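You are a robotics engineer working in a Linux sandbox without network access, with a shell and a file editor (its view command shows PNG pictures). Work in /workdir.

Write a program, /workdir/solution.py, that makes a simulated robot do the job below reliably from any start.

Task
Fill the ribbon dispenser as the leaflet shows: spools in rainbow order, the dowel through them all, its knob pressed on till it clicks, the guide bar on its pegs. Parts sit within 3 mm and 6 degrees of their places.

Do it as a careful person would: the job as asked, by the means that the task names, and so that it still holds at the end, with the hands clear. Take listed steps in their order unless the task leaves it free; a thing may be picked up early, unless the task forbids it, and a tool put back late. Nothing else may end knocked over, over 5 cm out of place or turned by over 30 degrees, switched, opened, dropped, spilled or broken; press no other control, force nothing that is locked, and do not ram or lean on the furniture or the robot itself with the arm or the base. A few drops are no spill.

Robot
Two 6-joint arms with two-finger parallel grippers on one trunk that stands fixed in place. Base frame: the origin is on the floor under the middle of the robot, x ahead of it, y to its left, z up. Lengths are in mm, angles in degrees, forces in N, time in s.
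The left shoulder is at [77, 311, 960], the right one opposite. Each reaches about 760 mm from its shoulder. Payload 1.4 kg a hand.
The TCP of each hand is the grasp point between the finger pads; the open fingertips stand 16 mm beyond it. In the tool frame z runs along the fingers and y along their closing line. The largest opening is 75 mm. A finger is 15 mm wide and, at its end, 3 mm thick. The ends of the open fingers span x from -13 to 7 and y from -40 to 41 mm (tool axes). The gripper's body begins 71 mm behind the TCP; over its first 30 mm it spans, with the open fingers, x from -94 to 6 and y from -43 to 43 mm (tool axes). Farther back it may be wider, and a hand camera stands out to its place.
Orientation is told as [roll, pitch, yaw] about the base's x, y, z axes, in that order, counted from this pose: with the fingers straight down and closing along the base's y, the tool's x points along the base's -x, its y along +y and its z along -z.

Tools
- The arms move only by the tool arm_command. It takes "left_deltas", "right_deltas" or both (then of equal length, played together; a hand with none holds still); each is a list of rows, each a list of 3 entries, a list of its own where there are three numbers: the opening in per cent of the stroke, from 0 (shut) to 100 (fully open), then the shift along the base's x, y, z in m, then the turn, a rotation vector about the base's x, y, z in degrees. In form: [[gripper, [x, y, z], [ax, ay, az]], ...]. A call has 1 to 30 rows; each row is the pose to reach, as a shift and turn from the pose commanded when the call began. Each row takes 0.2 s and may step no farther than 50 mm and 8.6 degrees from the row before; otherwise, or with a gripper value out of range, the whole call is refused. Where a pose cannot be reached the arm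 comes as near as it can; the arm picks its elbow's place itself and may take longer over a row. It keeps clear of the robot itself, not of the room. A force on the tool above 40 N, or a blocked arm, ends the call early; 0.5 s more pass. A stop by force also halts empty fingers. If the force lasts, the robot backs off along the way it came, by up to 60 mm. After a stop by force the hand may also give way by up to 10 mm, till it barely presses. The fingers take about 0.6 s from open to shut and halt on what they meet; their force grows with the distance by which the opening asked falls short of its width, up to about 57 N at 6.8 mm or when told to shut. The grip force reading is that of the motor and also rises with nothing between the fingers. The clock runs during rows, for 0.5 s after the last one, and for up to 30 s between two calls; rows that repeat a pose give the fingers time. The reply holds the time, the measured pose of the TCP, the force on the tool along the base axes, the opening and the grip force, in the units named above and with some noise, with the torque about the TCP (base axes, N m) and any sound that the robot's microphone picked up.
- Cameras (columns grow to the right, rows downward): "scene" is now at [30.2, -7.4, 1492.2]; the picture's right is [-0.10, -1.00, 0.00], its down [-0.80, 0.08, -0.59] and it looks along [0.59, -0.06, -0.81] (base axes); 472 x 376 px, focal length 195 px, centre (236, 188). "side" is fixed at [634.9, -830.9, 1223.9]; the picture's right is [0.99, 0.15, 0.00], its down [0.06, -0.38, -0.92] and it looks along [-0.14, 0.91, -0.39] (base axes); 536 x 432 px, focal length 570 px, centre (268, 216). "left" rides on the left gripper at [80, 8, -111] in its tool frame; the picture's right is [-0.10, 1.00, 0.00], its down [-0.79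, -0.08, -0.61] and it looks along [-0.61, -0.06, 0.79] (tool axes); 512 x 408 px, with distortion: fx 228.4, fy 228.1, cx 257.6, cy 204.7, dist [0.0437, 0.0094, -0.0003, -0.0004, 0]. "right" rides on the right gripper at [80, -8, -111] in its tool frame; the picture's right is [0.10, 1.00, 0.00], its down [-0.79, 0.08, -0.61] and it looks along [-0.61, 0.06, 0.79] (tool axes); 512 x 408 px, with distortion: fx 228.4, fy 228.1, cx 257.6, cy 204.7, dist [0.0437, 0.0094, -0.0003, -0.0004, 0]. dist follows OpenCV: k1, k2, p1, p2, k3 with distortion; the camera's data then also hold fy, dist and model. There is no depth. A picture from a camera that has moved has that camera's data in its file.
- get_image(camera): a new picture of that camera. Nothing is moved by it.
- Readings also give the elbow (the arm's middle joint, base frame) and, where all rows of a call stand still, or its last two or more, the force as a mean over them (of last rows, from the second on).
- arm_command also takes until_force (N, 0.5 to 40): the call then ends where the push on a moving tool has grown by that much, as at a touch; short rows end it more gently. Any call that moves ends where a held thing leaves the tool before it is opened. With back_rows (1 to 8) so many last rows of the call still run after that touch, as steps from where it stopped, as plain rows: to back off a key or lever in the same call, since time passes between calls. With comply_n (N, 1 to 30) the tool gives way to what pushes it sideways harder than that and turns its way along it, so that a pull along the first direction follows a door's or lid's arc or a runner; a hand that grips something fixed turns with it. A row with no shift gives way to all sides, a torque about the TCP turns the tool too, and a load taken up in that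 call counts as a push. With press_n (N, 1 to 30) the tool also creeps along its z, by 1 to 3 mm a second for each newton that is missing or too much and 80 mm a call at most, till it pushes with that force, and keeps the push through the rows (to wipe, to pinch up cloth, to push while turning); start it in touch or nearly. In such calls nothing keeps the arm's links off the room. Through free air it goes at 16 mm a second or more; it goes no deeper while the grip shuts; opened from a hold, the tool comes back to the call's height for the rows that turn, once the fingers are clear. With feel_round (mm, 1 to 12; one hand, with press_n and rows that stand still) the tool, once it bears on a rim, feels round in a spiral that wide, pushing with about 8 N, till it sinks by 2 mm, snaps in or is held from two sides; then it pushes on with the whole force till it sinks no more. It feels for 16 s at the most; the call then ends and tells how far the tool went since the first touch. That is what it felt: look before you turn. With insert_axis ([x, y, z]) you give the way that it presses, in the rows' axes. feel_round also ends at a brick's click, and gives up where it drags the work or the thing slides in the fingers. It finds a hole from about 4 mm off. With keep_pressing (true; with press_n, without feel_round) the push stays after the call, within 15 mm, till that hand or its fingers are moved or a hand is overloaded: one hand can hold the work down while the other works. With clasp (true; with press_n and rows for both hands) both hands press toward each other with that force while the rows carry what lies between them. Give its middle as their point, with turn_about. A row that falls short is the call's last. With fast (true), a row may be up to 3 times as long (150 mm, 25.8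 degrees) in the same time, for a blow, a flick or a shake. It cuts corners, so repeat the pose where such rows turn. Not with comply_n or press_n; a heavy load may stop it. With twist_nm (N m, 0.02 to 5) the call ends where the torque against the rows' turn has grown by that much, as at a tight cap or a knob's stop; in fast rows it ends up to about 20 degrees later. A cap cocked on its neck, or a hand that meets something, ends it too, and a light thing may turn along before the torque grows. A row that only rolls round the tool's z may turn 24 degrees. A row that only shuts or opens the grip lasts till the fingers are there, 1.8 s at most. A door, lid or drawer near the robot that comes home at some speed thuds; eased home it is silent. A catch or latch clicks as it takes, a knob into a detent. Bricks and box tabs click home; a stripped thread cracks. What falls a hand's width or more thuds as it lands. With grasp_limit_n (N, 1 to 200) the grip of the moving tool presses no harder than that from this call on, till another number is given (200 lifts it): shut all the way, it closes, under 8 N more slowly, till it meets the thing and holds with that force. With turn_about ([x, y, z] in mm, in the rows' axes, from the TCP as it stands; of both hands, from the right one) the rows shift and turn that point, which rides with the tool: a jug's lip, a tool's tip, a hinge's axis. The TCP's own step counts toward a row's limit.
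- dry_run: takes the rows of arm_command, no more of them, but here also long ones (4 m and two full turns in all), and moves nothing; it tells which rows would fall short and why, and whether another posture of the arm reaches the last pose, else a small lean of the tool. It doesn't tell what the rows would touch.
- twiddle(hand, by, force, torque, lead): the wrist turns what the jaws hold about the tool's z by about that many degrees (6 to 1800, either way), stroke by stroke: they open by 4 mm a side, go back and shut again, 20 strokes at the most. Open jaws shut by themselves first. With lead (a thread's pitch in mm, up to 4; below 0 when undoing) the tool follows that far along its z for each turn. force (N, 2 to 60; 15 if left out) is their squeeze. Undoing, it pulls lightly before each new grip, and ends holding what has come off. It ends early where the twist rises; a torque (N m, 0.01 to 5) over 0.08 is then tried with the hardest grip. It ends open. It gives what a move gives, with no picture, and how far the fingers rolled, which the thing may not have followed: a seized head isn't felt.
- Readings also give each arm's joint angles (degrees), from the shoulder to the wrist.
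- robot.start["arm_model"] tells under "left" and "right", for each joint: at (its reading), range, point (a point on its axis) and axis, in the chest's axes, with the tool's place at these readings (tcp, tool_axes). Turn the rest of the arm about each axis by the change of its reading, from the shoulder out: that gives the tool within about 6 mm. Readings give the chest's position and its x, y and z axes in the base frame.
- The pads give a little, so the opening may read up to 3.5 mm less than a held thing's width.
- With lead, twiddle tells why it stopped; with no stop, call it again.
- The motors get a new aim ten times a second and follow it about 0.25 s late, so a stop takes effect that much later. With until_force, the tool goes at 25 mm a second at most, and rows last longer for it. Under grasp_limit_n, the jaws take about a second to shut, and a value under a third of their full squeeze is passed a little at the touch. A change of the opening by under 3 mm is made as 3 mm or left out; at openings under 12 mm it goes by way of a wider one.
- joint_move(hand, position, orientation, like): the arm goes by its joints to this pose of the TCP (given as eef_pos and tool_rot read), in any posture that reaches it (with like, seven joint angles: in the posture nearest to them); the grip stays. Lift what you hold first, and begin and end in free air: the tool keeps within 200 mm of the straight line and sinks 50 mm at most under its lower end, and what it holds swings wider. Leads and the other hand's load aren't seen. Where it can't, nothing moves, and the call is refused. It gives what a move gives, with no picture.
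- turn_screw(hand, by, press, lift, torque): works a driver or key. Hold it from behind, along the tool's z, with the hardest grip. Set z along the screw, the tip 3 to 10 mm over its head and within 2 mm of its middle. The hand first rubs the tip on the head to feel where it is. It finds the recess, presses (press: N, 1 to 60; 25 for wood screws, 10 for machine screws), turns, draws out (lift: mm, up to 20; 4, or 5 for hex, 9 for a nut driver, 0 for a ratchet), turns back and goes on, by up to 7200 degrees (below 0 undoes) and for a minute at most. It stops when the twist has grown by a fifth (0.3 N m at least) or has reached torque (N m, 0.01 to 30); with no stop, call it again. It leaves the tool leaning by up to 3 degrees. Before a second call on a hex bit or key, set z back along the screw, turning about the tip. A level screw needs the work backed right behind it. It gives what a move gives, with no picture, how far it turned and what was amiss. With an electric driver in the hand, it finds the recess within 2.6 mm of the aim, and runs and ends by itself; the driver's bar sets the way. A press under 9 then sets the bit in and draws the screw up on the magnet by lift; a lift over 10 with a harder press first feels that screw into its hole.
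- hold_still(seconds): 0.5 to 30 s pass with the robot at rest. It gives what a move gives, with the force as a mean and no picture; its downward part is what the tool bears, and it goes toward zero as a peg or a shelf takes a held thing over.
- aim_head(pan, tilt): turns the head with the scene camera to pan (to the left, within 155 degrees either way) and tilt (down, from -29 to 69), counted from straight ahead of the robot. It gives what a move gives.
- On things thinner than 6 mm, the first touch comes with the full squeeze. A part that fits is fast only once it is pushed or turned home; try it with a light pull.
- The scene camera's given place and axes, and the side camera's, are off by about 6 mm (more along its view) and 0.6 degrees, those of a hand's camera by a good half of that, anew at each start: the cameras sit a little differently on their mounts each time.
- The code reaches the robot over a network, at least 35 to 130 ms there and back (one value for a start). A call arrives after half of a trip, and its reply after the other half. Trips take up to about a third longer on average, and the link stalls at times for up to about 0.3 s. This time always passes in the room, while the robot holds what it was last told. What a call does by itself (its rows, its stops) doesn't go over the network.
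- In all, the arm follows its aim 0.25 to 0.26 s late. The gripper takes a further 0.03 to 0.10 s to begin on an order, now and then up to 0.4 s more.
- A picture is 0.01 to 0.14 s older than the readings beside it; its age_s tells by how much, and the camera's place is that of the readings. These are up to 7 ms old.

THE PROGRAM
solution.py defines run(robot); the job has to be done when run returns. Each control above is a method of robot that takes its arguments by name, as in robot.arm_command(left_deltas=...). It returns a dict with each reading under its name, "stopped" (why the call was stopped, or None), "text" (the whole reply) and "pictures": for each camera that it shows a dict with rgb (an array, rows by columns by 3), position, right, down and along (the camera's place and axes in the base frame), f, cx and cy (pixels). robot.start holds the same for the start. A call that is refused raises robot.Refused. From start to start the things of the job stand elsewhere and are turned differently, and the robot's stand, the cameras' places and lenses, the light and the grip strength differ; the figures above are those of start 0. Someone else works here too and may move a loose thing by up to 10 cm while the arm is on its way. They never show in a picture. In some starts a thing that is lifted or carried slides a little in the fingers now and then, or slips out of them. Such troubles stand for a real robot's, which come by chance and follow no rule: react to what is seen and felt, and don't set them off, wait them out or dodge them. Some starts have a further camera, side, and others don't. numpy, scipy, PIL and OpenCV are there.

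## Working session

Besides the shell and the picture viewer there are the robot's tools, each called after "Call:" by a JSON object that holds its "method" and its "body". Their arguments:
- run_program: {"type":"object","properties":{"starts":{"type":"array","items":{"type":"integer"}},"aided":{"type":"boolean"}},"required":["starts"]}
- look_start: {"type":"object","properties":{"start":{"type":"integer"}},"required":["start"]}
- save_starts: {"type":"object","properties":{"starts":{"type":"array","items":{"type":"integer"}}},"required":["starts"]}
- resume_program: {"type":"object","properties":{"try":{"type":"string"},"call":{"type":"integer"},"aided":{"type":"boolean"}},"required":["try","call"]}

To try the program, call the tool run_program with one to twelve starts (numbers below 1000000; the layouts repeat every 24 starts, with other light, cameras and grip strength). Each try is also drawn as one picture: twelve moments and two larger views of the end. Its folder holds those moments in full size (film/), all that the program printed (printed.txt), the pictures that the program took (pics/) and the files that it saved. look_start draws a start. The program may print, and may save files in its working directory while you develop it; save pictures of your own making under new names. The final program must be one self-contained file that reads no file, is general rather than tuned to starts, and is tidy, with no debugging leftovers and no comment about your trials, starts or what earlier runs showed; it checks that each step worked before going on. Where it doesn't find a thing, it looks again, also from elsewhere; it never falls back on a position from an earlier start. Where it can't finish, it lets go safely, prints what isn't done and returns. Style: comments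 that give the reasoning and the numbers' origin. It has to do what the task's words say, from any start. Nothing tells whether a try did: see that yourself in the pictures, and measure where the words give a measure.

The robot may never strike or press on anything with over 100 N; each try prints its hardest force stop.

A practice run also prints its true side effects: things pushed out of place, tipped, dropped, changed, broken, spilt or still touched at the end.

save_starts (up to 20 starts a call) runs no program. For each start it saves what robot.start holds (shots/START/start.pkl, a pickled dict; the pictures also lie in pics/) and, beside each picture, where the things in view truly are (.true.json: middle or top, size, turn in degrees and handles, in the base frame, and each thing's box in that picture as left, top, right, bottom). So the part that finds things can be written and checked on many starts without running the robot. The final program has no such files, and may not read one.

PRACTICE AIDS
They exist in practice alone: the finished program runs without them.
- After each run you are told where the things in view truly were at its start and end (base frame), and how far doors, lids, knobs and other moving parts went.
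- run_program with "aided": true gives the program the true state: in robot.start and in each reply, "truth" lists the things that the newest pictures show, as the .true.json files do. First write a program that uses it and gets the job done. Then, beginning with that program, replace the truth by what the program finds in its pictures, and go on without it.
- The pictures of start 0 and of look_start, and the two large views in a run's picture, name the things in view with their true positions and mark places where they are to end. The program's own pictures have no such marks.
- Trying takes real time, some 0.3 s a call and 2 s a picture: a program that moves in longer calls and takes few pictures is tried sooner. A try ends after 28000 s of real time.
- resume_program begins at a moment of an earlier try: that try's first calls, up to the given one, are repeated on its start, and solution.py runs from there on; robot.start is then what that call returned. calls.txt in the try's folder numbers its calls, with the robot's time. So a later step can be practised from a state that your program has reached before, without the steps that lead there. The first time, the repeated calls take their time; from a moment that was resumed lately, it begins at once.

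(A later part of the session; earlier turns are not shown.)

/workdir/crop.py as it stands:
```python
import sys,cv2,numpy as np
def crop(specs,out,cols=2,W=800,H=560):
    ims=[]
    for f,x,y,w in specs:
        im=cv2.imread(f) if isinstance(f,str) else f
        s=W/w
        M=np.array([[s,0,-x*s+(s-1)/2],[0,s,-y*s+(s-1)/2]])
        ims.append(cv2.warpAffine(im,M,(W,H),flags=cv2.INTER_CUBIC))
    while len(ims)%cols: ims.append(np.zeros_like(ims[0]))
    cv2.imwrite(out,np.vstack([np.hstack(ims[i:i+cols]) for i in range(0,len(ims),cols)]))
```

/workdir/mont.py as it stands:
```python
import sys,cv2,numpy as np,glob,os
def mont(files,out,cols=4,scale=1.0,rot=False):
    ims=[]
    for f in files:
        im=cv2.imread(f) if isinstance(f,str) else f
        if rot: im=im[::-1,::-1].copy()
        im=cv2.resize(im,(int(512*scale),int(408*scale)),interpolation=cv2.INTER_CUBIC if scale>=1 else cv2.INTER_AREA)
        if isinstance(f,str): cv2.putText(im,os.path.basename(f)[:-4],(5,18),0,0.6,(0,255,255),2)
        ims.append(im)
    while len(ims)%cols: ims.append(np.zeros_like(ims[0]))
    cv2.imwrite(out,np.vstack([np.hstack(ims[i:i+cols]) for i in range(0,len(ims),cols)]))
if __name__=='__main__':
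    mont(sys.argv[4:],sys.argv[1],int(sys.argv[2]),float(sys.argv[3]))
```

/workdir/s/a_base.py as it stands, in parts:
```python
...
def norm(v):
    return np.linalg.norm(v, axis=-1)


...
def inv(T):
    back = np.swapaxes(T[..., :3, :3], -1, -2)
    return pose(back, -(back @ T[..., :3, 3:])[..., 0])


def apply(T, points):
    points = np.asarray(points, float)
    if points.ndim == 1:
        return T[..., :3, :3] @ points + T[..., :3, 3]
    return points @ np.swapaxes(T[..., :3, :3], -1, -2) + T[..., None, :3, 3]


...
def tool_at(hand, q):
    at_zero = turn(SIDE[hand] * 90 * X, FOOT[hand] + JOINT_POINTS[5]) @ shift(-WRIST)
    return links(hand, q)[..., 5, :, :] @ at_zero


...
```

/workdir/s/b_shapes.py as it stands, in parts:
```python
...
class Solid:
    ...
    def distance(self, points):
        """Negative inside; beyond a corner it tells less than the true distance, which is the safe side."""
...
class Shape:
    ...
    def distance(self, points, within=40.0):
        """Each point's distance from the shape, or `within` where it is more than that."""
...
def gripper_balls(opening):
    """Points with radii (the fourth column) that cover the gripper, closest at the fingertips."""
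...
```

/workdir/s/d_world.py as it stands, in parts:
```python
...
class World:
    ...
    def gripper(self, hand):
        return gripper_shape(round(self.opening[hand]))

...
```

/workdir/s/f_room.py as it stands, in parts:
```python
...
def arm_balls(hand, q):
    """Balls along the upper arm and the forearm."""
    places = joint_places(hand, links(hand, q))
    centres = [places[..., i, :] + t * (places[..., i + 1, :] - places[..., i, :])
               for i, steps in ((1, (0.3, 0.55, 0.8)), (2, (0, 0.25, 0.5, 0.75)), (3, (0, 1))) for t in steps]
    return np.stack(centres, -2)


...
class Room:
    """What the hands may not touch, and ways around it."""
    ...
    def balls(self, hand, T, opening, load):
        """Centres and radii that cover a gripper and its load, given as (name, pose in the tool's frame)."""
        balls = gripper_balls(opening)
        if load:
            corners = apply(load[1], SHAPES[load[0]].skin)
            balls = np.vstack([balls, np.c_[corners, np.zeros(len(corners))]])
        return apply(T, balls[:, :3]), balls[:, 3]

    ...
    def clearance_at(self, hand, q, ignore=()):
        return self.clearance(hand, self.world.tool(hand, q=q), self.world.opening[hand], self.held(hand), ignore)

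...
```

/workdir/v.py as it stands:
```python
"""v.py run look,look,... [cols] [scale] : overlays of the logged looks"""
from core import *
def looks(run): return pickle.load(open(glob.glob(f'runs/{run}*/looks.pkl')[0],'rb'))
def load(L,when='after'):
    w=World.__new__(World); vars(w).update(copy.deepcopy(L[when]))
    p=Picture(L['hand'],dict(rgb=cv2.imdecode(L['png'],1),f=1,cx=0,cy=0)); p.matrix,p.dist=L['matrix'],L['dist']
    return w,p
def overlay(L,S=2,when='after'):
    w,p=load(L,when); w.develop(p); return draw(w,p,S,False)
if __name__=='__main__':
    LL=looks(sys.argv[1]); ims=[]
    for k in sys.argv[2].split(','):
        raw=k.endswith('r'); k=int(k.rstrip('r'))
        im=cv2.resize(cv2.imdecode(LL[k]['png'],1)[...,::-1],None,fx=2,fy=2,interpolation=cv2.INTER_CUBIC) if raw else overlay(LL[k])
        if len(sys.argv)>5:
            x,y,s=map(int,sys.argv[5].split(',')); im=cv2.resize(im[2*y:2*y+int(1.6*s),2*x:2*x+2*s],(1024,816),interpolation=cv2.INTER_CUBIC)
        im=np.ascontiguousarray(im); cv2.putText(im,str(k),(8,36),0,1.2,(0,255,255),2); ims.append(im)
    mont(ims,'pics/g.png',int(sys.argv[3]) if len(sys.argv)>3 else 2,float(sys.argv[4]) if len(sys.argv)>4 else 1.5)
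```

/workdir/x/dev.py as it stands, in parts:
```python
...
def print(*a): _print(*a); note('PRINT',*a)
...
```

```bash
cd /workdir && cat > /tmp/q.py <<'E'
from core import *
from v import looks,load
LL=looks('013_start1'); w,p=load(LL[-1]); room=Room.__new__(Room); st=pickle.load(open('runs/013_start1/cp_end.pkl','rb')); vars(room).update(st['room'],world=w)
M=pickle.load(open('runs/013_start1/moves.pkl','rb')); P=[m for m in M if m['n']==171][0]['path']
P=np.vstack([w.q['left'],P[:6]])
print(room.clearance_at('left',P))
for q in P:
    T=tool_at('left',q); c,r=room.balls('left',T,59,None); Tr=tool_at('right',w.q['right'])
    d=w.gripper('right').distance(apply(inv(Tr),c),200)-r; i=d.argmin(); b=arm_balls('right',w.q['right']); e=norm(c[:,None]-b)-r[:,None]; j=np.unravel_index(e.argmin(),e.shape)
    print(q.round(0),'grip %.0f'%d.min(),gripper_balls(59)[i],apply(inv(Tr),c[i]).round(0),'| arm centre %.0f'%e.min(),gripper_balls(59)[j[0]],j[1])
import re,collections
c=collections.Counter()
for f in glob.glob('runs/01[013]*/log.pkl'):
    for n,k,kw,r in pickle.load(open(f,'rb')):
        for l in r['text'].split('\n'):
            if 'reach' in l or 'short' in l: print(f,n,l,[k for k in r if 'reach' in k])
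E
OMP_NUM_THREADS=1 python3 - < /tmp/q.py
```

```text
[30.   30.   29.49 23.73 23.92 30.   30.  ]
[10. 48. 57. 59. 77. 87.] grip 32 [  6.5  50.5 -46.    0. ] [-90. -82. -69.] | arm centre 118 [  86.    0. -122.   28.] 8
[ 9. 46. 59. 61. 78. 83.] grip 30 [  6.5   44.04 -32.     0.  ] [-101.  -80.  -68.] | arm centre 108 [  86.    0. -122.   28.] 8
[ 7. 41. 63. 63. 79. 75.] grip 21 [ 4.57 32.07 12.    0.  ] [-111.  -66.  -47.] | arm centre 90 [  86.    0. -122.   28.] 7
[ 5. 35. 67. 65. 80. 67.] grip 17 [ 6.5  32.67  8.    0.  ] [-138.  -54.  -74.] | arm centre 79 [  86.    0. -122.   28.] 7
[ 4. 30. 72. 67. 81. 59.] grip 19 [ 2.  29.5 16.   0. ] [-164.  -41.  -86.] | arm centre 82 [  86.    0. -122.   28.] 7
[ 2. 25. 76. 70. 82. 51.] grip 33 [  2.  -29.5  16.    0. ] [-150.  -68. -101.] | arm centre 98 [  86.    0. -122.   28.] 7
[ 1. 21. 80. 72. 83. 43.] grip 51 [ -7.  -31.5  16.    0. ] [-173.  -54. -119.] | arm centre 123 [  86.    0. -122.   28.] 7
runs/013_start1/log.pkl 171 left hand out of reach, approached as far as the arm can: row 3 (row 3: the arm would meet the other arm; short by 24.0 mm and 4.0 degrees) ['left hand out of reach, approached as far as the arm can']
runs/013_start1/log.pkl 172 left hand out of reach, approached as far as the arm can: row 7 (row 7: the arm can't take that pose from this posture; short by 6.0 mm and 1.0 degrees) ['left hand out of reach, approached as far as the arm can']
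```

```bash
cd /workdir && ls && wc -l s/*.py x/*.py && cat s/a_base.py s/b_shapes.py
```

```text
armfit.py
ba.pkl
ba.py
ba2.pkl
build.py
cams.pkl
core.py
crop.py
dev.py
devmodels.py
ed.py
fake.py
kin0.py
layouts.pkl
mont.py
old
pics
plan.py
res.py
runs
s
shots
solution.py
src
start0
t.py
t2.py
t3.py
tab.py
top.py
v.py
x
   173 s/a_base.py
   242 s/b_shapes.py
   128 s/c_picture.py
   456 s/d_world.py
   103 s/e_rig.py
   148 s/f_room.py
    99 s/g_grasps.py
   247 s/h_hands.py
   273 s/i_job.py
    66 x/all1.py
    21 x/collect.py
    78 x/dev.py
    20 x/dowel.py
    11 x/log.py
     6 x/spools.py
  2071 total
"""Fill the ribbon dispenser: six spools, the dowel, its knob and the guide bar.

The arms' readings are off by millimetres and degrees, while the fits are about a millimetre wide.
So the program matches solid models of the parts to the hand cameras' pictures, and one Kalman
filter holds the places of the parts together with the errors of both arms. Every move is planned
in that filter's frame, and every step is looked at before the next begins.

Lengths are in mm and angles in degrees; a pose is a 4 x 4 matrix, and most functions take stacks.
"""
import copy
import functools
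import itertools

import cv2
import numpy as np
from scipy.spatial import ConvexHull
from scipy.spatial.transform import Rotation

X, Y, Z = np.eye(3)
TABLE_Z = 740.0


class Failed(Exception):
    """A step did not work; the message says what was seen or felt."""


# ---------------------------------------------------------------------------------------- poses

def norm(v):
    return np.linalg.norm(v, axis=-1)


def unit(v):
    return np.asarray(v, float) / (norm(v)[..., None] + 1e-12)


def pose(rotation=np.eye(3), place=(0, 0, 0)):
    place = np.asarray(place, float)
    T = np.zeros(np.broadcast_shapes(rotation.shape[:-2], place.shape[:-1]) + (4, 4))
    T[..., :3, :3], T[..., :3, 3], T[..., 3, 3] = rotation, place, 1
    return T


def shift(place):
    return pose(place=place)


def turn(vector, place=(0, 0, 0)):
    """The pose of a rotation vector."""
    vector = np.asarray(vector, float)
    matrix = Rotation.from_rotvec(vector.reshape(-1, 3), degrees=True).as_matrix()
    return pose(matrix.reshape(vector.shape + (3,)), place)


def turns(axis, angles):
    return turn(np.multiply.outer(np.asarray(angles, float), axis))


def turn_of(T):
    vector = Rotation.from_matrix(T[..., :3, :3].reshape(-1, 3, 3)).as_rotvec(degrees=True)
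    return vector.reshape(T.shape[:-2] + (3,))


def twist(six):
    """The pose of six numbers: a shift and a rotation vector."""
    return turn(six[..., 3:], six[..., :3])


def twist_of(T):
    return np.concatenate([T[..., :3, 3], turn_of(T)], -1)


def inv(T):
    back = np.swapaxes(T[..., :3, :3], -1, -2)
    return pose(back, -(back @ T[..., :3, 3:])[..., 0])


def apply(T, points):
    points = np.asarray(points, float)
    if points.ndim == 1:
        return T[..., :3, :3] @ points + T[..., :3, 3]
    return points @ np.swapaxes(T[..., :3, :3], -1, -2) + T[..., None, :3, 3]


def moved(T, by):
    """T shifted along the axes of the frame that it is given in."""
    return shift(by) @ T


def angle(a, b):
    return np.degrees(np.arccos(np.clip((unit(a) * unit(b)).sum(-1), -1, 1)))


# ----------------------------------------------------------------------------------------- arms
# The chain of robot.start["arm_model"] with all joints at zero, without its idle third joint.

SIDE = {'left': 1.0, 'right': -1.0}
OTHER = {'left': 'right', 'right': 'left'}
FOOT = {hand: np.array([60, 300 * side, 960]) for hand, side in SIDE.items()}
JOINT_POINTS = np.array([[0, 0, 0], [20, 0, 0], [20, 0, 264], [-40, 0, 509], [-40, 0, 583], [-40, 0, 583.0]])
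WRIST = np.array([-44, 0, -166.3])  # where the last two axes meet, in the tool frame
LOW = np.array([-148, -88, 16, -88, 2, -118.0])  # below 16 degrees the elbow is stretched straight
HIGH = np.array([173, 118, 175, 88, 178, 118.0])
FINGERS_DOWN = pose(np.diag([-1.0, 1.0, -1.0]))
# The hand cameras' given places and axes (right, down, along), in the tool frame.
LENS = {hand: turn(5.6 * side * Z, [80.3, 8 * side, -111.1]) @ turn(-37.75 * Y) @ turn(90 * Z) for hand, side in SIDE.items()}
# Friction holds each joint so many degrees behind its command (measured by moving to and fro).
LAG = np.array([0.22, 0.38, 0.25, 0.22, 0.3, 0.22])
# A joint's torque for each degree that it is held off its command (N m), from the readings under a push.
STIFFNESS = np.radians([80, 80, 80, 10, 10, 10])


def joint_axes(hand):
    return np.array([-SIDE[hand] * Z, Y, Y, Y, -SIDE[hand] * X, Y])


def links(hand, q):
    """How far each of the six links has moved from its place at zero."""
    steps = turn(q[..., None] * joint_axes(hand))
    points = FOOT[hand] + JOINT_POINTS
    steps[..., :3, 3] = points - (steps[..., :3, :3] @ points[..., None])[..., 0]
    return np.stack(list(itertools.accumulate(np.moveaxis(steps, -3, 0), np.matmul)), -3)


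def tool_at(hand, q):
    at_zero = turn(SIDE[hand] * 90 * X, FOOT[hand] + JOINT_POINTS[5]) @ shift(-WRIST)
    return links(hand, q)[..., 5, :, :] @ at_zero


def joint_places(hand, moves):
    return (moves[..., :3, :3] @ (FOOT[hand] + JOINT_POINTS)[..., None])[..., 0] + moves[..., :3, 3]


def joints_at(hand, T):
    """The joint angles for a pose, elbow up. Beyond its reach the elbow falls below its range."""
    side, x, z = SIDE[hand], T[..., :3, 0], T[..., :3, 2]
    wrist = apply(T, WRIST) - FOOT[hand]
    out = unit(wrist * [1, 1, 0])
    pitch = np.arctan2((z * out).sum(-1), z[..., 2]) % (2 * np.pi)
    far, high = (wrist * out).sum(-1) - 20 - 74 * np.sin(pitch), wrist[..., 2] - 74 * np.cos(pitch)
    upper, fore, crook, span = 264.0, np.hypot(245, 60), np.arctan2(60, 245), np.hypot(far, high)
    elbow = np.arccos(np.clip((span ** 2 - upper ** 2 - fore ** 2) / (2 * upper * fore), -1, 1))
    shoulder = np.arctan2(far, high) - np.arctan2(fore * np.sin(elbow), upper + fore * np.cos(elbow))
    unrolled = out * np.cos(pitch)[..., None] - Z * np.sin(pitch)[..., None]
    q = np.degrees(np.stack([
        -side * np.arctan2(out[..., 1], out[..., 0]), shoulder, elbow + crook, pitch - shoulder - elbow - crook,
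        np.arccos(np.clip(-side * (z * np.cross(Z, out)).sum(-1), -1, 1)),
        -side * np.arctan2((np.cross(unrolled, x) * z).sum(-1), (unrolled * x).sum(-1))], -1))
    q[..., 2] -= np.maximum(span - upper - fore, 0)
    return q


def leeway(q):
    """Degrees to the nearest joint limit. The elbow's count a third: near the stretch they are worth
    little reach. The wrist's last two axes fall in line at the ends of the fifth joint's range."""
    return (np.minimum(q - LOW, HIGH - q) * [1, 1, 0.33, 1, 0.5, 1]).min(-1)


def torques(hand, moves, point, force):
    """The torque on each joint (N m) of a force at a point."""
    axes = (moves[..., :3, :3] @ joint_axes(hand)[..., None])[..., 0]
    return (np.cross(point[..., None, :] - joint_places(hand, moves), force / 1000) * axes).sum(-1)


def joint_loads(hand, q):
    """Gravity's torque on each joint, from rough masses at the elbow, the wrist and the gripper."""
    moves = links(hand, q)
    places = joint_places(hand, moves)
    gripper = apply(moves[..., 5, :, :], FOOT[hand] + JOINT_POINTS[5] + [9, -66 * SIDE[hand], 0])
    return sum(torques(hand, moves, place, -9.81 * kg * Z) * (np.arange(6) < joints)
               for place, kg, joints in ((places[..., 2, :], 1.3, 2), (places[..., 3, :], 1.15, 3), (gripper, 0.9, 6)))


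# --------------------------------------------------------------------------------------- shapes
# A paint is known by its chroma (see chroma()), which shade and highlights change little.

RAINBOW = ['red', 'orange', 'yellow', 'green', 'blue', 'purple']
PAINTS = {'table': (0.1, 0.03), 'white': (0.035, 0), 'hole': (0.04, 0), 'black': (0.04, 0), 'wood': (0.2, 0.025),
          'teak': (0.26, -0.03), 'beech': (0.185, 0.035), 'teal': (-0.23, 0.245), 'pink': (0.19, -0.275),
          'red': (0.38, -0.32), 'orange': (0.41, -0.1), 'yellow': (0.37, 0.175), 'green': (0.07, 0.38),
          'blue': (-0.28, -0.1), 'purple': (-0.08, -0.245)}
PAINT = {name: i for i, name in enumerate(PAINTS)}
CHROMA = np.array(list(PAINTS.values()))


class Solid:
    """A convex body: what lies behind some planes and, if it has a round, within a cylinder."""

    def __init__(self, paint, planes, corners, round_=None):
        self.paint, self.planes, self.round = PAINT[paint], planes, round_
        self.middle = corners.mean(0)
        self.size = norm(corners - self.middle).max()

    def depth(self, eye, rays):
        """How far each ray goes before it enters; infinite where it misses."""
        slope = rays @ self.planes[:, :3].T
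        at = -(self.planes[:, :3] @ eye + self.planes[:, 3]) / np.where(slope == 0, 1e-12, slope)
        enter, leave = np.where(slope < 0, at, -np.inf).max(1), np.where(slope >= 0, at, np.inf).min(1)
        if self.round:
            across, centre, radius = self.round
            start, way = (eye - centre) * across, rays * across
            square = (way ** 2).sum(1) + 1e-12
            nearest = -(way @ start) / square
            half = np.sqrt(np.maximum(nearest ** 2 - (start @ start - radius ** 2) / square, 0))
            enter, leave = np.maximum(enter, nearest - half), np.minimum(leave, nearest + half)
        return np.where((enter < leave) & (enter > 0), enter, np.inf)

    def distance(self, points):
        """Negative inside; beyond a corner it tells less than the true distance, which is the safe side."""
        distance = (points @ self.planes[:, :3].T + self.planes[:, 3]).max(-1)
        if self.round:
            across, centre, radius = self.round
            distance = np.maximum(distance, norm((points - centre) * across) - radius)
        return distance


class Shape:
    """Solids, and points every 3 mm on the edges that a picture may show."""

    def __init__(self):
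        self.solids = []
        self.edges = np.zeros((0, 4, 3))  # point, direction, the normals of the two faces
        self.spines = np.zeros((0, 7))  # point on a cylinder's axis, the axis, the radius
        self.corners = np.zeros((0, 3))

    def skin(self):
        """Points on the surface, one in each cube of 7 mm."""
        sides = [self.spines[:, :3] + self.spines[:, 6:] * np.cross(self.spines[:, 3:6], way) for way in (Y, -Y, Z, -Z)]
        points = np.vstack([self.edges[:, 0], *sides])
        points = points[self.distance(points) > -0.1]
        return points[np.unique(points // 7, axis=0, return_index=True)[1]]

    def hull(self, paint, corners):
        corners = np.array(corners, float)
        hull = ConvexHull(corners)
        self.solids.append(Solid(paint, np.unique(hull.equations.round(6), axis=0), corners))
        self.corners = np.vstack([self.corners, corners])
        for i, k in np.ndindex(hull.neighbors.shape):
            j = hull.neighbors[i, k]
            one, two = hull.equations[[i, j], :3]
            if i < j and one @ two < 0.99:
                a, b = corners[np.delete(hull.simplices[i], k)]
                self.add_edges([(a + (b - a) * t, unit(b - a), one, two) for t in self.spaced(norm(b - a))])
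        return self

    def box(self, paint, x, y, z):
        return self.hull(paint, list(itertools.product(x, y, z)))

    def cylinder(self, paint, radius, ends, centre=(0, 0, 0), axis=X):
        centre, across = np.array(centre, float), np.roll(axis, 1)
        outward = turns(axis, 360 * self.spaced(max(2 * np.pi * radius, 36)))[:, :3, :3] @ across
        low, high = sorted(ends)
        rims = np.vstack([centre + radius * outward + end * axis for end in (low, high)])
        planes = np.array([[*axis, -high - centre @ axis], [*-axis, low + centre @ axis]])
        self.solids.append(Solid(paint, planes, rims, (1 - axis, centre, radius)))
        self.corners = np.vstack([self.corners, rims[::2]])
        for end, face in ((low, -axis), (high, axis)):
            self.add_edges([(centre + radius * out + end * axis, np.cross(axis, out), out, face) for out in outward])
        if high - low > 3:
            spine = [[*centre + (low + (high - low) * t) * axis, *axis, radius] for t in self.spaced(high - low)]
            self.spines = np.vstack([self.spines, spine])
        return self

    def trough(self, paint, half_length, inner, outer, middle, floor):
        """Two rails along x whose slopes run from the inner (y, z) up to the outer one."""
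        for side in (-1, 1):
            profile = [inner, outer, (inner[0], floor), (outer[0], floor)]
            self.hull(paint, [(x, middle + side * y, z) for x in (-half_length, half_length) for y, z in profile])
        return self

    def add_edges(self, edges):
        self.edges = np.concatenate([self.edges, edges])

    @staticmethod
    def spaced(length):
        count = max(1, round(length / 3))
        return (np.arange(count) + 0.5) / count

    def outline(self, eye):
        """Points and directions on the edges that face an eye, and on the cylinders' silhouettes."""
        facing = (self.edges[:, 2:] * unit(eye - self.edges[:, :1])).sum(-1).max(1) > 0.03
        centre, axis, radius = np.split(self.spines, [3, 6], axis=1)
        sight = eye - centre
        sight -= axis * (sight * axis).sum(1, keepdims=True)
        cos = np.minimum(radius / (norm(sight)[:, None] + 1e-9), 1)
        near, aside = centre + radius * cos * unit(sight), radius * np.sqrt(1 - cos ** 2) * np.cross(axis, unit(sight))
        return (np.vstack([self.edges[facing, 0], near + aside, near - aside]),
                np.vstack([self.edges[facing, 1], axis, axis]))

    def distance(self, points, within=40.0):
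        """Each point's distance from the shape, or `within` where it is more than that."""
        result = np.zeros(points.shape[:-1]) + within
        low, high = self.corners.min(0), self.corners.max(0)
        near = (np.abs(points - (low + high) / 2) - (high - low) / 2).max(-1) < within
        if near.any():
            points = points[near]
            result[near] = np.min([result[near]] + [solid.distance(points) for solid in self.solids], 0)
        return result


def cast(eye, rays, scene):
    """The depth, paint and owner's name of what each ray meets; scene maps names to (shape, pose)."""
    depth = (TABLE_Z - eye[2]) / np.minimum(rays[:, 2], -1e-3)
    paint, owner = np.zeros(len(rays), int), np.full(len(rays), 'table', object)
    mean = unit(rays.mean(0))
    spread = angle(rays, mean).max()
    for name, (shape, T) in scene.items():
        start, ways = apply(inv(T), eye), rays @ T[:3, :3]
        for solid in shape.solids:
            sight = solid.middle - start
            far = norm(sight)
            if far > solid.size and angle(sight, mean @ T[:3, :3]) > spread + np.degrees(np.arcsin(solid.size / far)):
                continue
            near = np.flatnonzero(far ** 2 - (ways @ sight) ** 2 < solid.size ** 2)
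            reached = solid.depth(start, ways[near])
            first = reached < depth[near]
            depth[near[first]], paint[near[first]], owner[near[first]] = reached[first], solid.paint, name
    return depth, paint, owner


# The kit's sizes were measured in close pictures from many sides. The cradle's frame lies on the
# table under its middle; x runs along the dowel to the viewer's right, y away from the pegs.
# Spools, dowel and knob have their axes along x; the dowel's origin is the middle of its head.
BORE = np.array([0, 11, 37.2])  # the line through the holes of the cradle's two end plates
PLATE = (82, 92)  # inner and outer face of an end plate
DOWEL_TIP = -206.0


def cradle_shape():
    shape = Shape().box('white', (-92, 92), (-45, 45), (0, 8)).trough('wood', 82, (9.9, 9.8), (22.8, 20), 11, 8)
    for side in (-1, 1):
        faces = side * np.array(PLATE)
        shape.box('white', faces, (-19, 41), (8, BORE[2])).cylinder('white', 30, faces, BORE)
        shape.cylinder('hole', 5.35, faces + side * np.array([-0.05, 0.05]), BORE)
        shape.cylinder('wood', 3, (8, 17.7), (70 * side, -35, 0), Z)
    for x in range(-56, 57, 28):
        ridge = [(-2, 8), (2, 8), (2, 26.2), (0, 28.6), (-2, 26.2)]
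        shape.hull('wood', [(x + dx, y, z) for y in (-9, 31) for dx, z in ridge])
    return shape


def spool_shape(colour):
    shape = Shape().cylinder(colour, 26, (-9.55, 9.55))
    for side in (-1, 1):
        shape.cylinder('white', 27, (side * 9.55, side * 11.1))
        for layer, (paint, radius) in enumerate([(colour, 20.65), ('white', 12.1), (colour, 7.1)], 1):
            shape.cylinder(paint, radius, (side * 11.1, side * (11.1 + 0.02 * layer)))
    return shape


def head_shape():
    """The knob and the dowel's head: 22 across, 20 long, with broken edges."""
    return Shape().cylinder('teal', 11, (-9, 9)).cylinder('teal', 10, (-9.9, 9.9))


def bar_shape():
    shape = Shape().box('pink', (-92, 92), (-8, 8), (-10, 10))
    for x in range(-70, 71, 28):
        shape.box('white', (x - 9.1, x + 9.1), (-5.1, 5.1), (9.98, 10.05))
    return shape


def rest_shape():
    """The dowel's rest, in the frame of the dowel that lies on it."""
    shape = Shape().box('teak', (-166, -36), (-16, 16), (-19, -14))
    for x, side in itertools.product((-161, -41), (-1, 1)):
        profile = [(0, -14), (16, -14), (16, 2.6), (8, 2.6), (0, -5.4)]
        shape.hull('teak', [(x + dx, side * y, z) for dx in (-5, 5) for y, z in profile])
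    return shape


SHAPES = {'cradle': cradle_shape(), **{colour: spool_shape(colour) for colour in RAINBOW}, 'bar': bar_shape(),
          'dowel': head_shape().cylinder('beech', 4.6, (-194, -9.9)).cylinder('beech', 3.55, (DOWEL_TIP, -194)),
          'knob': head_shape().cylinder('hole', 3.5, (9.9, 9.95))}
# What a part first lies in, in that part's frame: a spool's share of its holder, the dowel's rest.
HOLDER = Shape().box('wood', (-26, 26), (-26, 26), (-34, -31)).trough('wood', 26, (6.8, -31), (22.4, -16), 0, -32)
BEDS = {**{colour: HOLDER for colour in RAINBOW}, 'dowel': rest_shape()}
PLATFORM = Shape().box('black', (-90, 162), (-440, 440), (797, 860))  # the slab that carries the arms

# Where the leaflet puts each part, in the cradle's frame. A spool lies 0.8 mm below the plates' holes.
HOMES = {**{colour: shift(BORE + [28 * i - 70, 0, -0.8]) for i, colour in enumerate(RAINBOW)},
         'dowel': shift(BORE + 102 * X), 'knob': shift(BORE - 102 * X), 'bar': shift([0, -35, 18])}

# A finger is a wedge. At each z of the tool: its back edge, its front edge (x) and its thickness.
FINGER = np.array([[16, -7, 2, 2.0], [9, -13, 6.5, 3], [0, -19.5, 6.5, 4.5], [-20, -32, 6.5, 9], [-46, -52, 6.5, 21],
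                   [-68, -92, 6.5, 21]])
# Its outline as the hand's own camera sees it: x, y beyond the inner face, z.
FINGER_OUTLINE = np.array([[-44.2, 0, -40], [-31.6, 0, -20], [-19.3, 0, 0], [-10.3, 0, 10], [-7, 0.3, 15.6], [2, 1.2, 18.3],
                           [6.5, 1.7, 10], [6.5, 3.2, 0], [6.5, 7.7, -20], [6.5, 19.7, -46]])
STROKE = 75.0


@functools.lru_cache(maxsize=100)
def gripper_shape(opening):
    shape = Shape().box('black', (-94, 8), (-45, 45), (-101, -68)).cylinder('black', 32, (-200, -101), (-44, 0, 0), Z)
    for side, levels in itertools.product((-1, 1), zip(FINGER, FINGER[1:])):
        shape.hull('black', [(x, side * (opening / 2 + y), z) for z, back, front, thick in levels
                             for x in (back, front) for y in (0, thick)])
    return shape.box('black', (-20, 98), (-22, 22), (-150, -112))


@functools.lru_cache(maxsize=100)
def gripper_balls(opening):
    """Points with radii (the fourth column) that cover the gripper, closest at the fingertips."""
    balls = []
    for z in (16, 12, 8, 3, -3, -10, -20, -32, -46, -66):
        back, front, thick = (np.interp(-z, -FINGER[:, 0], FINGER[:, i]) for i in (1, 2, 3))
        for x in np.linspace(back, front, 3 if z > 5 else 4):
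            balls += [(x, side * (opening / 2 + y), z, 0) for side in (-1, 1) for y in (0, thick)]
    balls += [(x, y, -80, 16) for x in (-80, -56, -32, -8) for y in (-30, 0, 30)]
    balls += [(-44, 0, z, 40) for z in (-115, -166)] + [(x, 0, -135, 10) for x in (10, 35, 60)]
    return np.array(balls + [(86, 0, -122, 28)])
```

```bash
cd /workdir && cat s/e_rig.py s/f_room.py
```

```text
# ------------------------------------------------------------------------------------------ rig

# Each kind of part's weight (N), from how far it pulls the arm down, and its centre of mass.
WEIGHTS = {'spool': (0.25, (0, 0, 0)), 'dowel': (0.15, (-60, 0, 0)), 'knob': (0.07, (0, 0, 0)), 'bar': (0.3, (0, 0, 0))}


class Rig:
    """The robot's calls. Paths are given as joint readings; every reply goes into the world."""

    def __init__(self, robot):
        self.robot, self.reply = robot, robot.start
        self.aim = {hand: self.reading(hand) for hand in SIDE}  # the commanded pose, which no reply tells
        self.grip = {hand: STROKE for hand in SIDE}
        self.world = World(self.aim)
        self.pictures = {hand: Picture(hand, robot.start['pictures'][hand]) for hand in SIDE}

    def reading(self, hand):
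        rotation = Rotation.from_euler('xyz', self.reply[hand + '_tool_rot'], degrees=True).as_matrix()
        return pose(rotation, self.reply[hand + '_eef_pos']) @ FINGERS_DOWN

    def force(self, hand):
        return np.array(self.reply.get(hand + '_mean force', self.reply[hand + '_wrist_force']))

    def effort(self, hand, q, point, force):
        """How far the joints' commands have to lie beyond q for a force at a point of the tool's frame."""
        true = q + self.world.joint_errors(hand, q, 0, self.world.x)
        return torques(hand, links(hand, true), apply(tool_at(hand, true), point), force) / STIFFNESS

    def bearing(self, hand, q):
        """The commands that hold the joints at q against the weight of the load."""
        name = self.world.load(hand)
        if not name:
            return q
        weight, centre = WEIGHTS[kind(name)]
        return q + self.effort(hand, q, apply(self.world.between(hand, name), centre), weight * Z)

    def ways(self, hand, path):
        """Which way each joint goes at each row; a turn back by less than a quarter degree counts in part."""
        steps = np.diff(path, axis=0, prepend=[self.world.q[hand]]) / 0.12
        return np.array(list(itertools.accumulate(steps, lambda way, step: np.clip(way + step, -1, 1), initial=self.world.way[hand]))[1:])

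    def command(self, aims, ways, **options):
        """One call. For each hand that takes part: a stack of poses, and the way its joints go last."""
        count, rows = max(map(len, aims.values())), {}
        for hand, poses in aims.items():
            poses = poses[np.minimum(np.arange(count), len(poses) - 1)]
            shifts, spins = (poses - self.aim[hand])[:, :3, 3] / 1000, turn_of(poses @ inv(self.aim[hand]))
            rows[hand + '_deltas'] = [[100 * self.grip[hand] / STROKE, a.tolist(), b.tolist()] for a, b in zip(shifts, spins)]
        try:
            self.reply = self.robot.arm_command(**rows, **options)
        except self.robot.Refused as refusal:
            raise Failed(f'a move was refused: {refusal}') from None
        for hand in SIDE:
            self.world.arm_moved(hand, joints_at(hand, self.reading(hand)), ways.get(hand, self.world.way[hand]))
            self.world.opening[hand] = self.reply[hand + '_opening']
        for hand, poses in aims.items():
            self.aim[hand] = poses[-1]
            if self.reply['stopped']:
                self.aim[hand] = tool_at(hand, self.world.q[hand] + LAG * self.world.way[hand])
        return self.reply['stopped']

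    def follow(self, hand, path, **options):
        """Leads a hand along a path. Returns why it was stopped, if it was."""
        while len(path):
            # A call has 30 rows at most, and beyond a quarter turn their rotation vectors spread apart.
            within = np.cumprod(norm(turn_of(inv(self.aim[hand]) @ tool_at(hand, path[:29]))) < 90).sum()
            part, path = np.split(path, [max(within, 1)])
            ways = self.ways(hand, part)
            commands = tool_at(hand, self.bearing(hand, part) + LAG * ways)
            stopped = self.command({hand: commands[[*range(len(part)), -1]]}, {hand: ways[-1]}, **options)
            if stopped:
                return stopped
        return None

    def shake(self, hand, q):
        """A shiver that dies away leaves each joint in the middle of its friction's dead band."""
        swings = np.outer([1, -0.9, 0.8, -0.7, 0.6, -0.5, 0.45, -0.4, 0.35, -0.3, 0.2, -0.1, 0, 0], [0.6, 0.8, -1.2, 1, 0.8, 0.8])
        return self.command({hand: tool_at(hand, self.bearing(hand, q) + swings[2:])}, {hand: np.zeros(6)})

    def press(self, rests, forces, rows):
        """Both hands push with these forces while they are where the readings `rests` put them."""
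        aims = {}
        for hand, rest in rests.items():
            goal = rest + self.effort(hand, self.world.q[hand], np.zeros(3), forces[hand])
            aims[hand] = tool_at(hand, np.linspace(joints_at(hand, self.aim[hand]), goal, rows + 1)[[*range(1, rows + 1), -1, -1]])
        return self.command(aims, {})

    def relax(self, hand):
        """Takes the command back to where the arm is, so that it presses no more."""
        start = joints_at(hand, self.aim[hand])
        path = paced(hand, np.linspace(start, self.bearing(hand, self.world.q[hand]), 20), 25, 4)
        self.command({hand: tool_at(hand, path)}, {hand: np.zeros(6)})

    def set_grip(self, hand, opening, **options):
        self.grip[hand] = min(opening, STROKE)
        self.command({hand: self.aim[hand][None]}, {}, **options)
        return self.world.opening[hand]

    def picture(self, hand):
        self.pictures[hand] = Picture(hand, self.robot.get_image(camera=hand)['pictures'][hand])
        return self.pictures[hand]


# ----------------------------------------------------------------------------------------- room

ARM_RADIUS = 45.0
# An idle hand waits in front of its own shoulder, well above the table.
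PARKED = {hand: joints_at(hand, moved(FINGERS_DOWN, [230, 335 * side, 1020])) for hand, side in SIDE.items()}


def arm_balls(hand, q):
    """Balls along the upper arm and the forearm."""
    places = joint_places(hand, links(hand, q))
    centres = [places[..., i, :] + t * (places[..., i + 1, :] - places[..., i, :])
               for i, steps in ((1, (0.3, 0.55, 0.8)), (2, (0, 0.25, 0.5, 0.75)), (3, (0, 1))) for t in steps]
    return np.stack(centres, -2)


def paced(hand, path, mm=38.0, degrees=7.0):
    """Rows along a finely sampled path, evenly fast but for a soft start and end."""
    poses = tool_at(hand, path)
    steps = np.maximum(norm(np.diff(poses[:, :3, 3], axis=0)) / mm, norm(turn_of(inv(poses[:-1]) @ poses[1:])) / degrees)
    along = np.r_[0, np.cumsum(steps + 1e-9)]
    count = int(np.ceil(along[-1] + 1)) if along[-1] > 1 else 1
    pace = np.minimum(np.minimum(np.arange(count) + 1, count - np.arange(count)), 2)
    return np.transpose([np.interp(along[-1] * np.cumsum(pace) / pace.sum(), along, joint) for joint in path.T])


def line(start, end, count):
    """Poses on the straight way from one pose to another."""
    steps = np.linspace(0, 1, count)[:, None]
    return start @ twist(steps * twist_of(inv(start) @ end))


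class Room:
    """What the hands may not touch, and ways around it."""

    def __init__(self, world):
        self.world = world
        # The room's walls, the leaflet and other people's things have no model. The hands keep to the
        # convex space around what is surely free: where they began, the front of the robot well above
        # the table, and the space around the parts, which widens upward as the leaflet leans back.
        began = np.vstack([apply(world.tool(hand), gripper_balls(STROKE)[:, :3]) for hand in SIDE])
        own = [(x, y, z) for x, z in ((-150, TABLE_Z), (480, TABLE_Z + 190)) for y in (-380, 380)]
        self.free, self.walls, self.admitted = np.vstack([began, own]), None, {}
        self.widen(began, 30, 30)

    def widen(self, points, low=50, high=150):
        ring = turns(Z, range(0, 360, 45))[:, :3, 0]
        more = [(points[:, None] + low * ring - 20 * Z).reshape(-1, 3), (points[:, None] + high * ring + 180 * Z).reshape(-1, 3)]
        corners = np.vstack([self.free, *more])
        hull = ConvexHull(np.vstack([corners, corners * [1, 1, 0] + 2000 * Z]))
        self.free, self.walls = hull.points[hull.vertices], np.unique(hull.equations.round(4), axis=0)

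    def supposing(self, hand, q):
        """This room with an arm in another posture."""
        room = copy.copy(self)
        room.world = self.world.fork()
        room.world.q[hand] = q
        return room

    def admit(self, name):
        """There is room around a part, and for the dowel and the knob to come at the cradle's ends."""
        T, corners = self.world.pose(name), SHAPES[name].corners
        if norm(T[:3, 3] - self.admitted.get(name, 0)) > 15:
            self.admitted[name] = T[:3, 3]
            box = list(itertools.product(*zip(corners.min(0), corners.max(0))))
            self.widen(apply(T, box + [BORE + 340 * X, BORE - 150 * X] * (name == 'cradle')))

    def balls(self, hand, T, opening, load):
        """Centres and radii that cover a gripper and its load, given as (name, pose in the tool's frame)."""
        balls = gripper_balls(opening)
        if load:
            corners = apply(load[1], SHAPES[load[0]].skin)
            balls = np.vstack([balls, np.c_[corners, np.zeros(len(corners))]])
        return apply(T, balls[:, :3]), balls[:, 3]

    def held(self, hand):
        name = self.world.load(hand)
        return name and (name, self.world.between(hand, name))

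    def clearance(self, hand, T, opening, load=None, ignore=(), enough=30.0):
        """The least distance from anything, for each of a stack of tool poses; told up to `enough`."""
        world, other = self.world, OTHER[hand]
        centres, radii = self.balls(hand, T, opening, load)
        outer = np.flatnonzero(radii + (np.arange(len(radii)) % 16 == 0))
        walls = -(centres[:, outer] @ self.walls[:, :3].T + self.walls[:, 3]).max(-1)
        gaps = [centres[..., 2] - radii - TABLE_Z, walls - radii[outer] + 20]
        low, high = (centres - radii[:, None]).min(1) - enough, (centres + radii[:, None]).max(1) + enough
        for name, (shape, place) in world.scene().items():
            corners = apply(place, shape.corners)
            near = ((low < corners.max(0)) & (high > corners.min(0))).all(1)
            if near.any() and name not in (hand, *ignore) and world.carrier(name) not in (hand, *ignore):
                gaps.append(np.full((len(T), 1), enough))
                gap = shape.distance(apply(inv(place), centres[near]), enough + radii) - radii
                gaps[-1][near, 0] = gap.min(1) - (5 if name == 'platform' else 0)
        if other not in ignore:
            arm, thick = arm_balls(hand, joints_at(hand, T)), ARM_RADIUS + 10
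            gaps.append(world.gripper(other).distance(apply(inv(world.tool(other)), arm), enough + thick) - thick)
            for centre in arm_balls(other, world.q[other]):
                gaps += [norm(centres[:, outer] - centre) - radii[outer] - thick, norm(arm - centre) - ARM_RADIUS - thick]
        return np.minimum(np.min([gap.min(-1) for gap in gaps], 0), enough)

    def clearance_at(self, hand, q, ignore=()):
        return self.clearance(hand, self.world.tool(hand, q=q), self.world.opening[hand], self.held(hand), ignore)

    def route(self, hand, goal):
        """A path to the readings `goal`: straight in the joints, or by way of higher places, or of such that
        a random search finds."""
        world, start = self.world, self.world.q[hand]
        ends = self.clearance_at(hand, np.array([start, goal]))

        def raised(q, by):
            T = world.tool(hand, q=q)
            return np.clip(world.readings_for(hand, moved(T, by * Z + unit(FOOT[hand] - T[:3, 3]) * [by / 3, by / 3, 0])), LOW, HIGH)

        def rated(first, last, via=None):
            stops = np.array([start, first, (first + last) / 2 if via is None else via, last, goal])
            path = np.vstack([np.linspace(a, b, int(np.abs(b - a).max() / 2) + 2) for a, b in zip(stops, stops[1:])])
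            # A path needs 20 mm of room, but near its ends no more than they have.
            places = tool_at(hand, path)[:, :3, 3]
            need = np.minimum(20, np.min([ends[i] - 2 + 0.3 * norm(places - places[i]) for i in (0, -1)], 0))
            lack = np.maximum(need - self.clearance_at(hand, path), 0)
            return lack.max() + 0.05 * lack.sum(), lack.max(), stops, path

        best = rated(start, goal)
        lifts = [(30, 30), (70, 0), (0, 70), (70, 70), (140, 140), (30, 30), (100, 100)]
        for i in range(150):
            if best[1] <= i / 25:
                break
            if i < len(lifts):
                trial = rated(raised(start, lifts[i][0]), raised(goal, lifts[i][1]), PARKED[hand] if i > 4 else None)
            else:
                change = world.random.normal(0, world.random.choice([4, 10, 25]), (3, 6)) * (world.random.random((3, 1)) < 0.6)
                trial = rated(*np.clip(best[2][[1, 3, 2]] + change, LOW, HIGH))
            best = min(best, trial, key=lambda rating: rating[0])
        if best[1] > 12:
            raise Failed(f'the {hand} hand has no free way')
        return paced(hand, best[3])

    def views(self, hand, target, near, far):
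        """Postures in which the target stands in the part of the picture that the fingers leave clear."""
        world, count = self.world, 12000
        aside = world.random.uniform([-0.5, -0.35, 1], [-0.1, 0.35, 1], (count, 3))
        sight = LENS[hand][:3, 3] + unit(aside) * world.random.uniform(near, far, (count, 1))
        T = pose(Rotation.random(count, world.random).as_matrix(), target) @ shift(-sight)
        T = T[(T[:, 2, 2] < 0.1) & (leeway(joints_at(hand, T)) > 3)]
        q = world.readings_for(hand, T)
        return q[leeway(q) > 3][:500]
```

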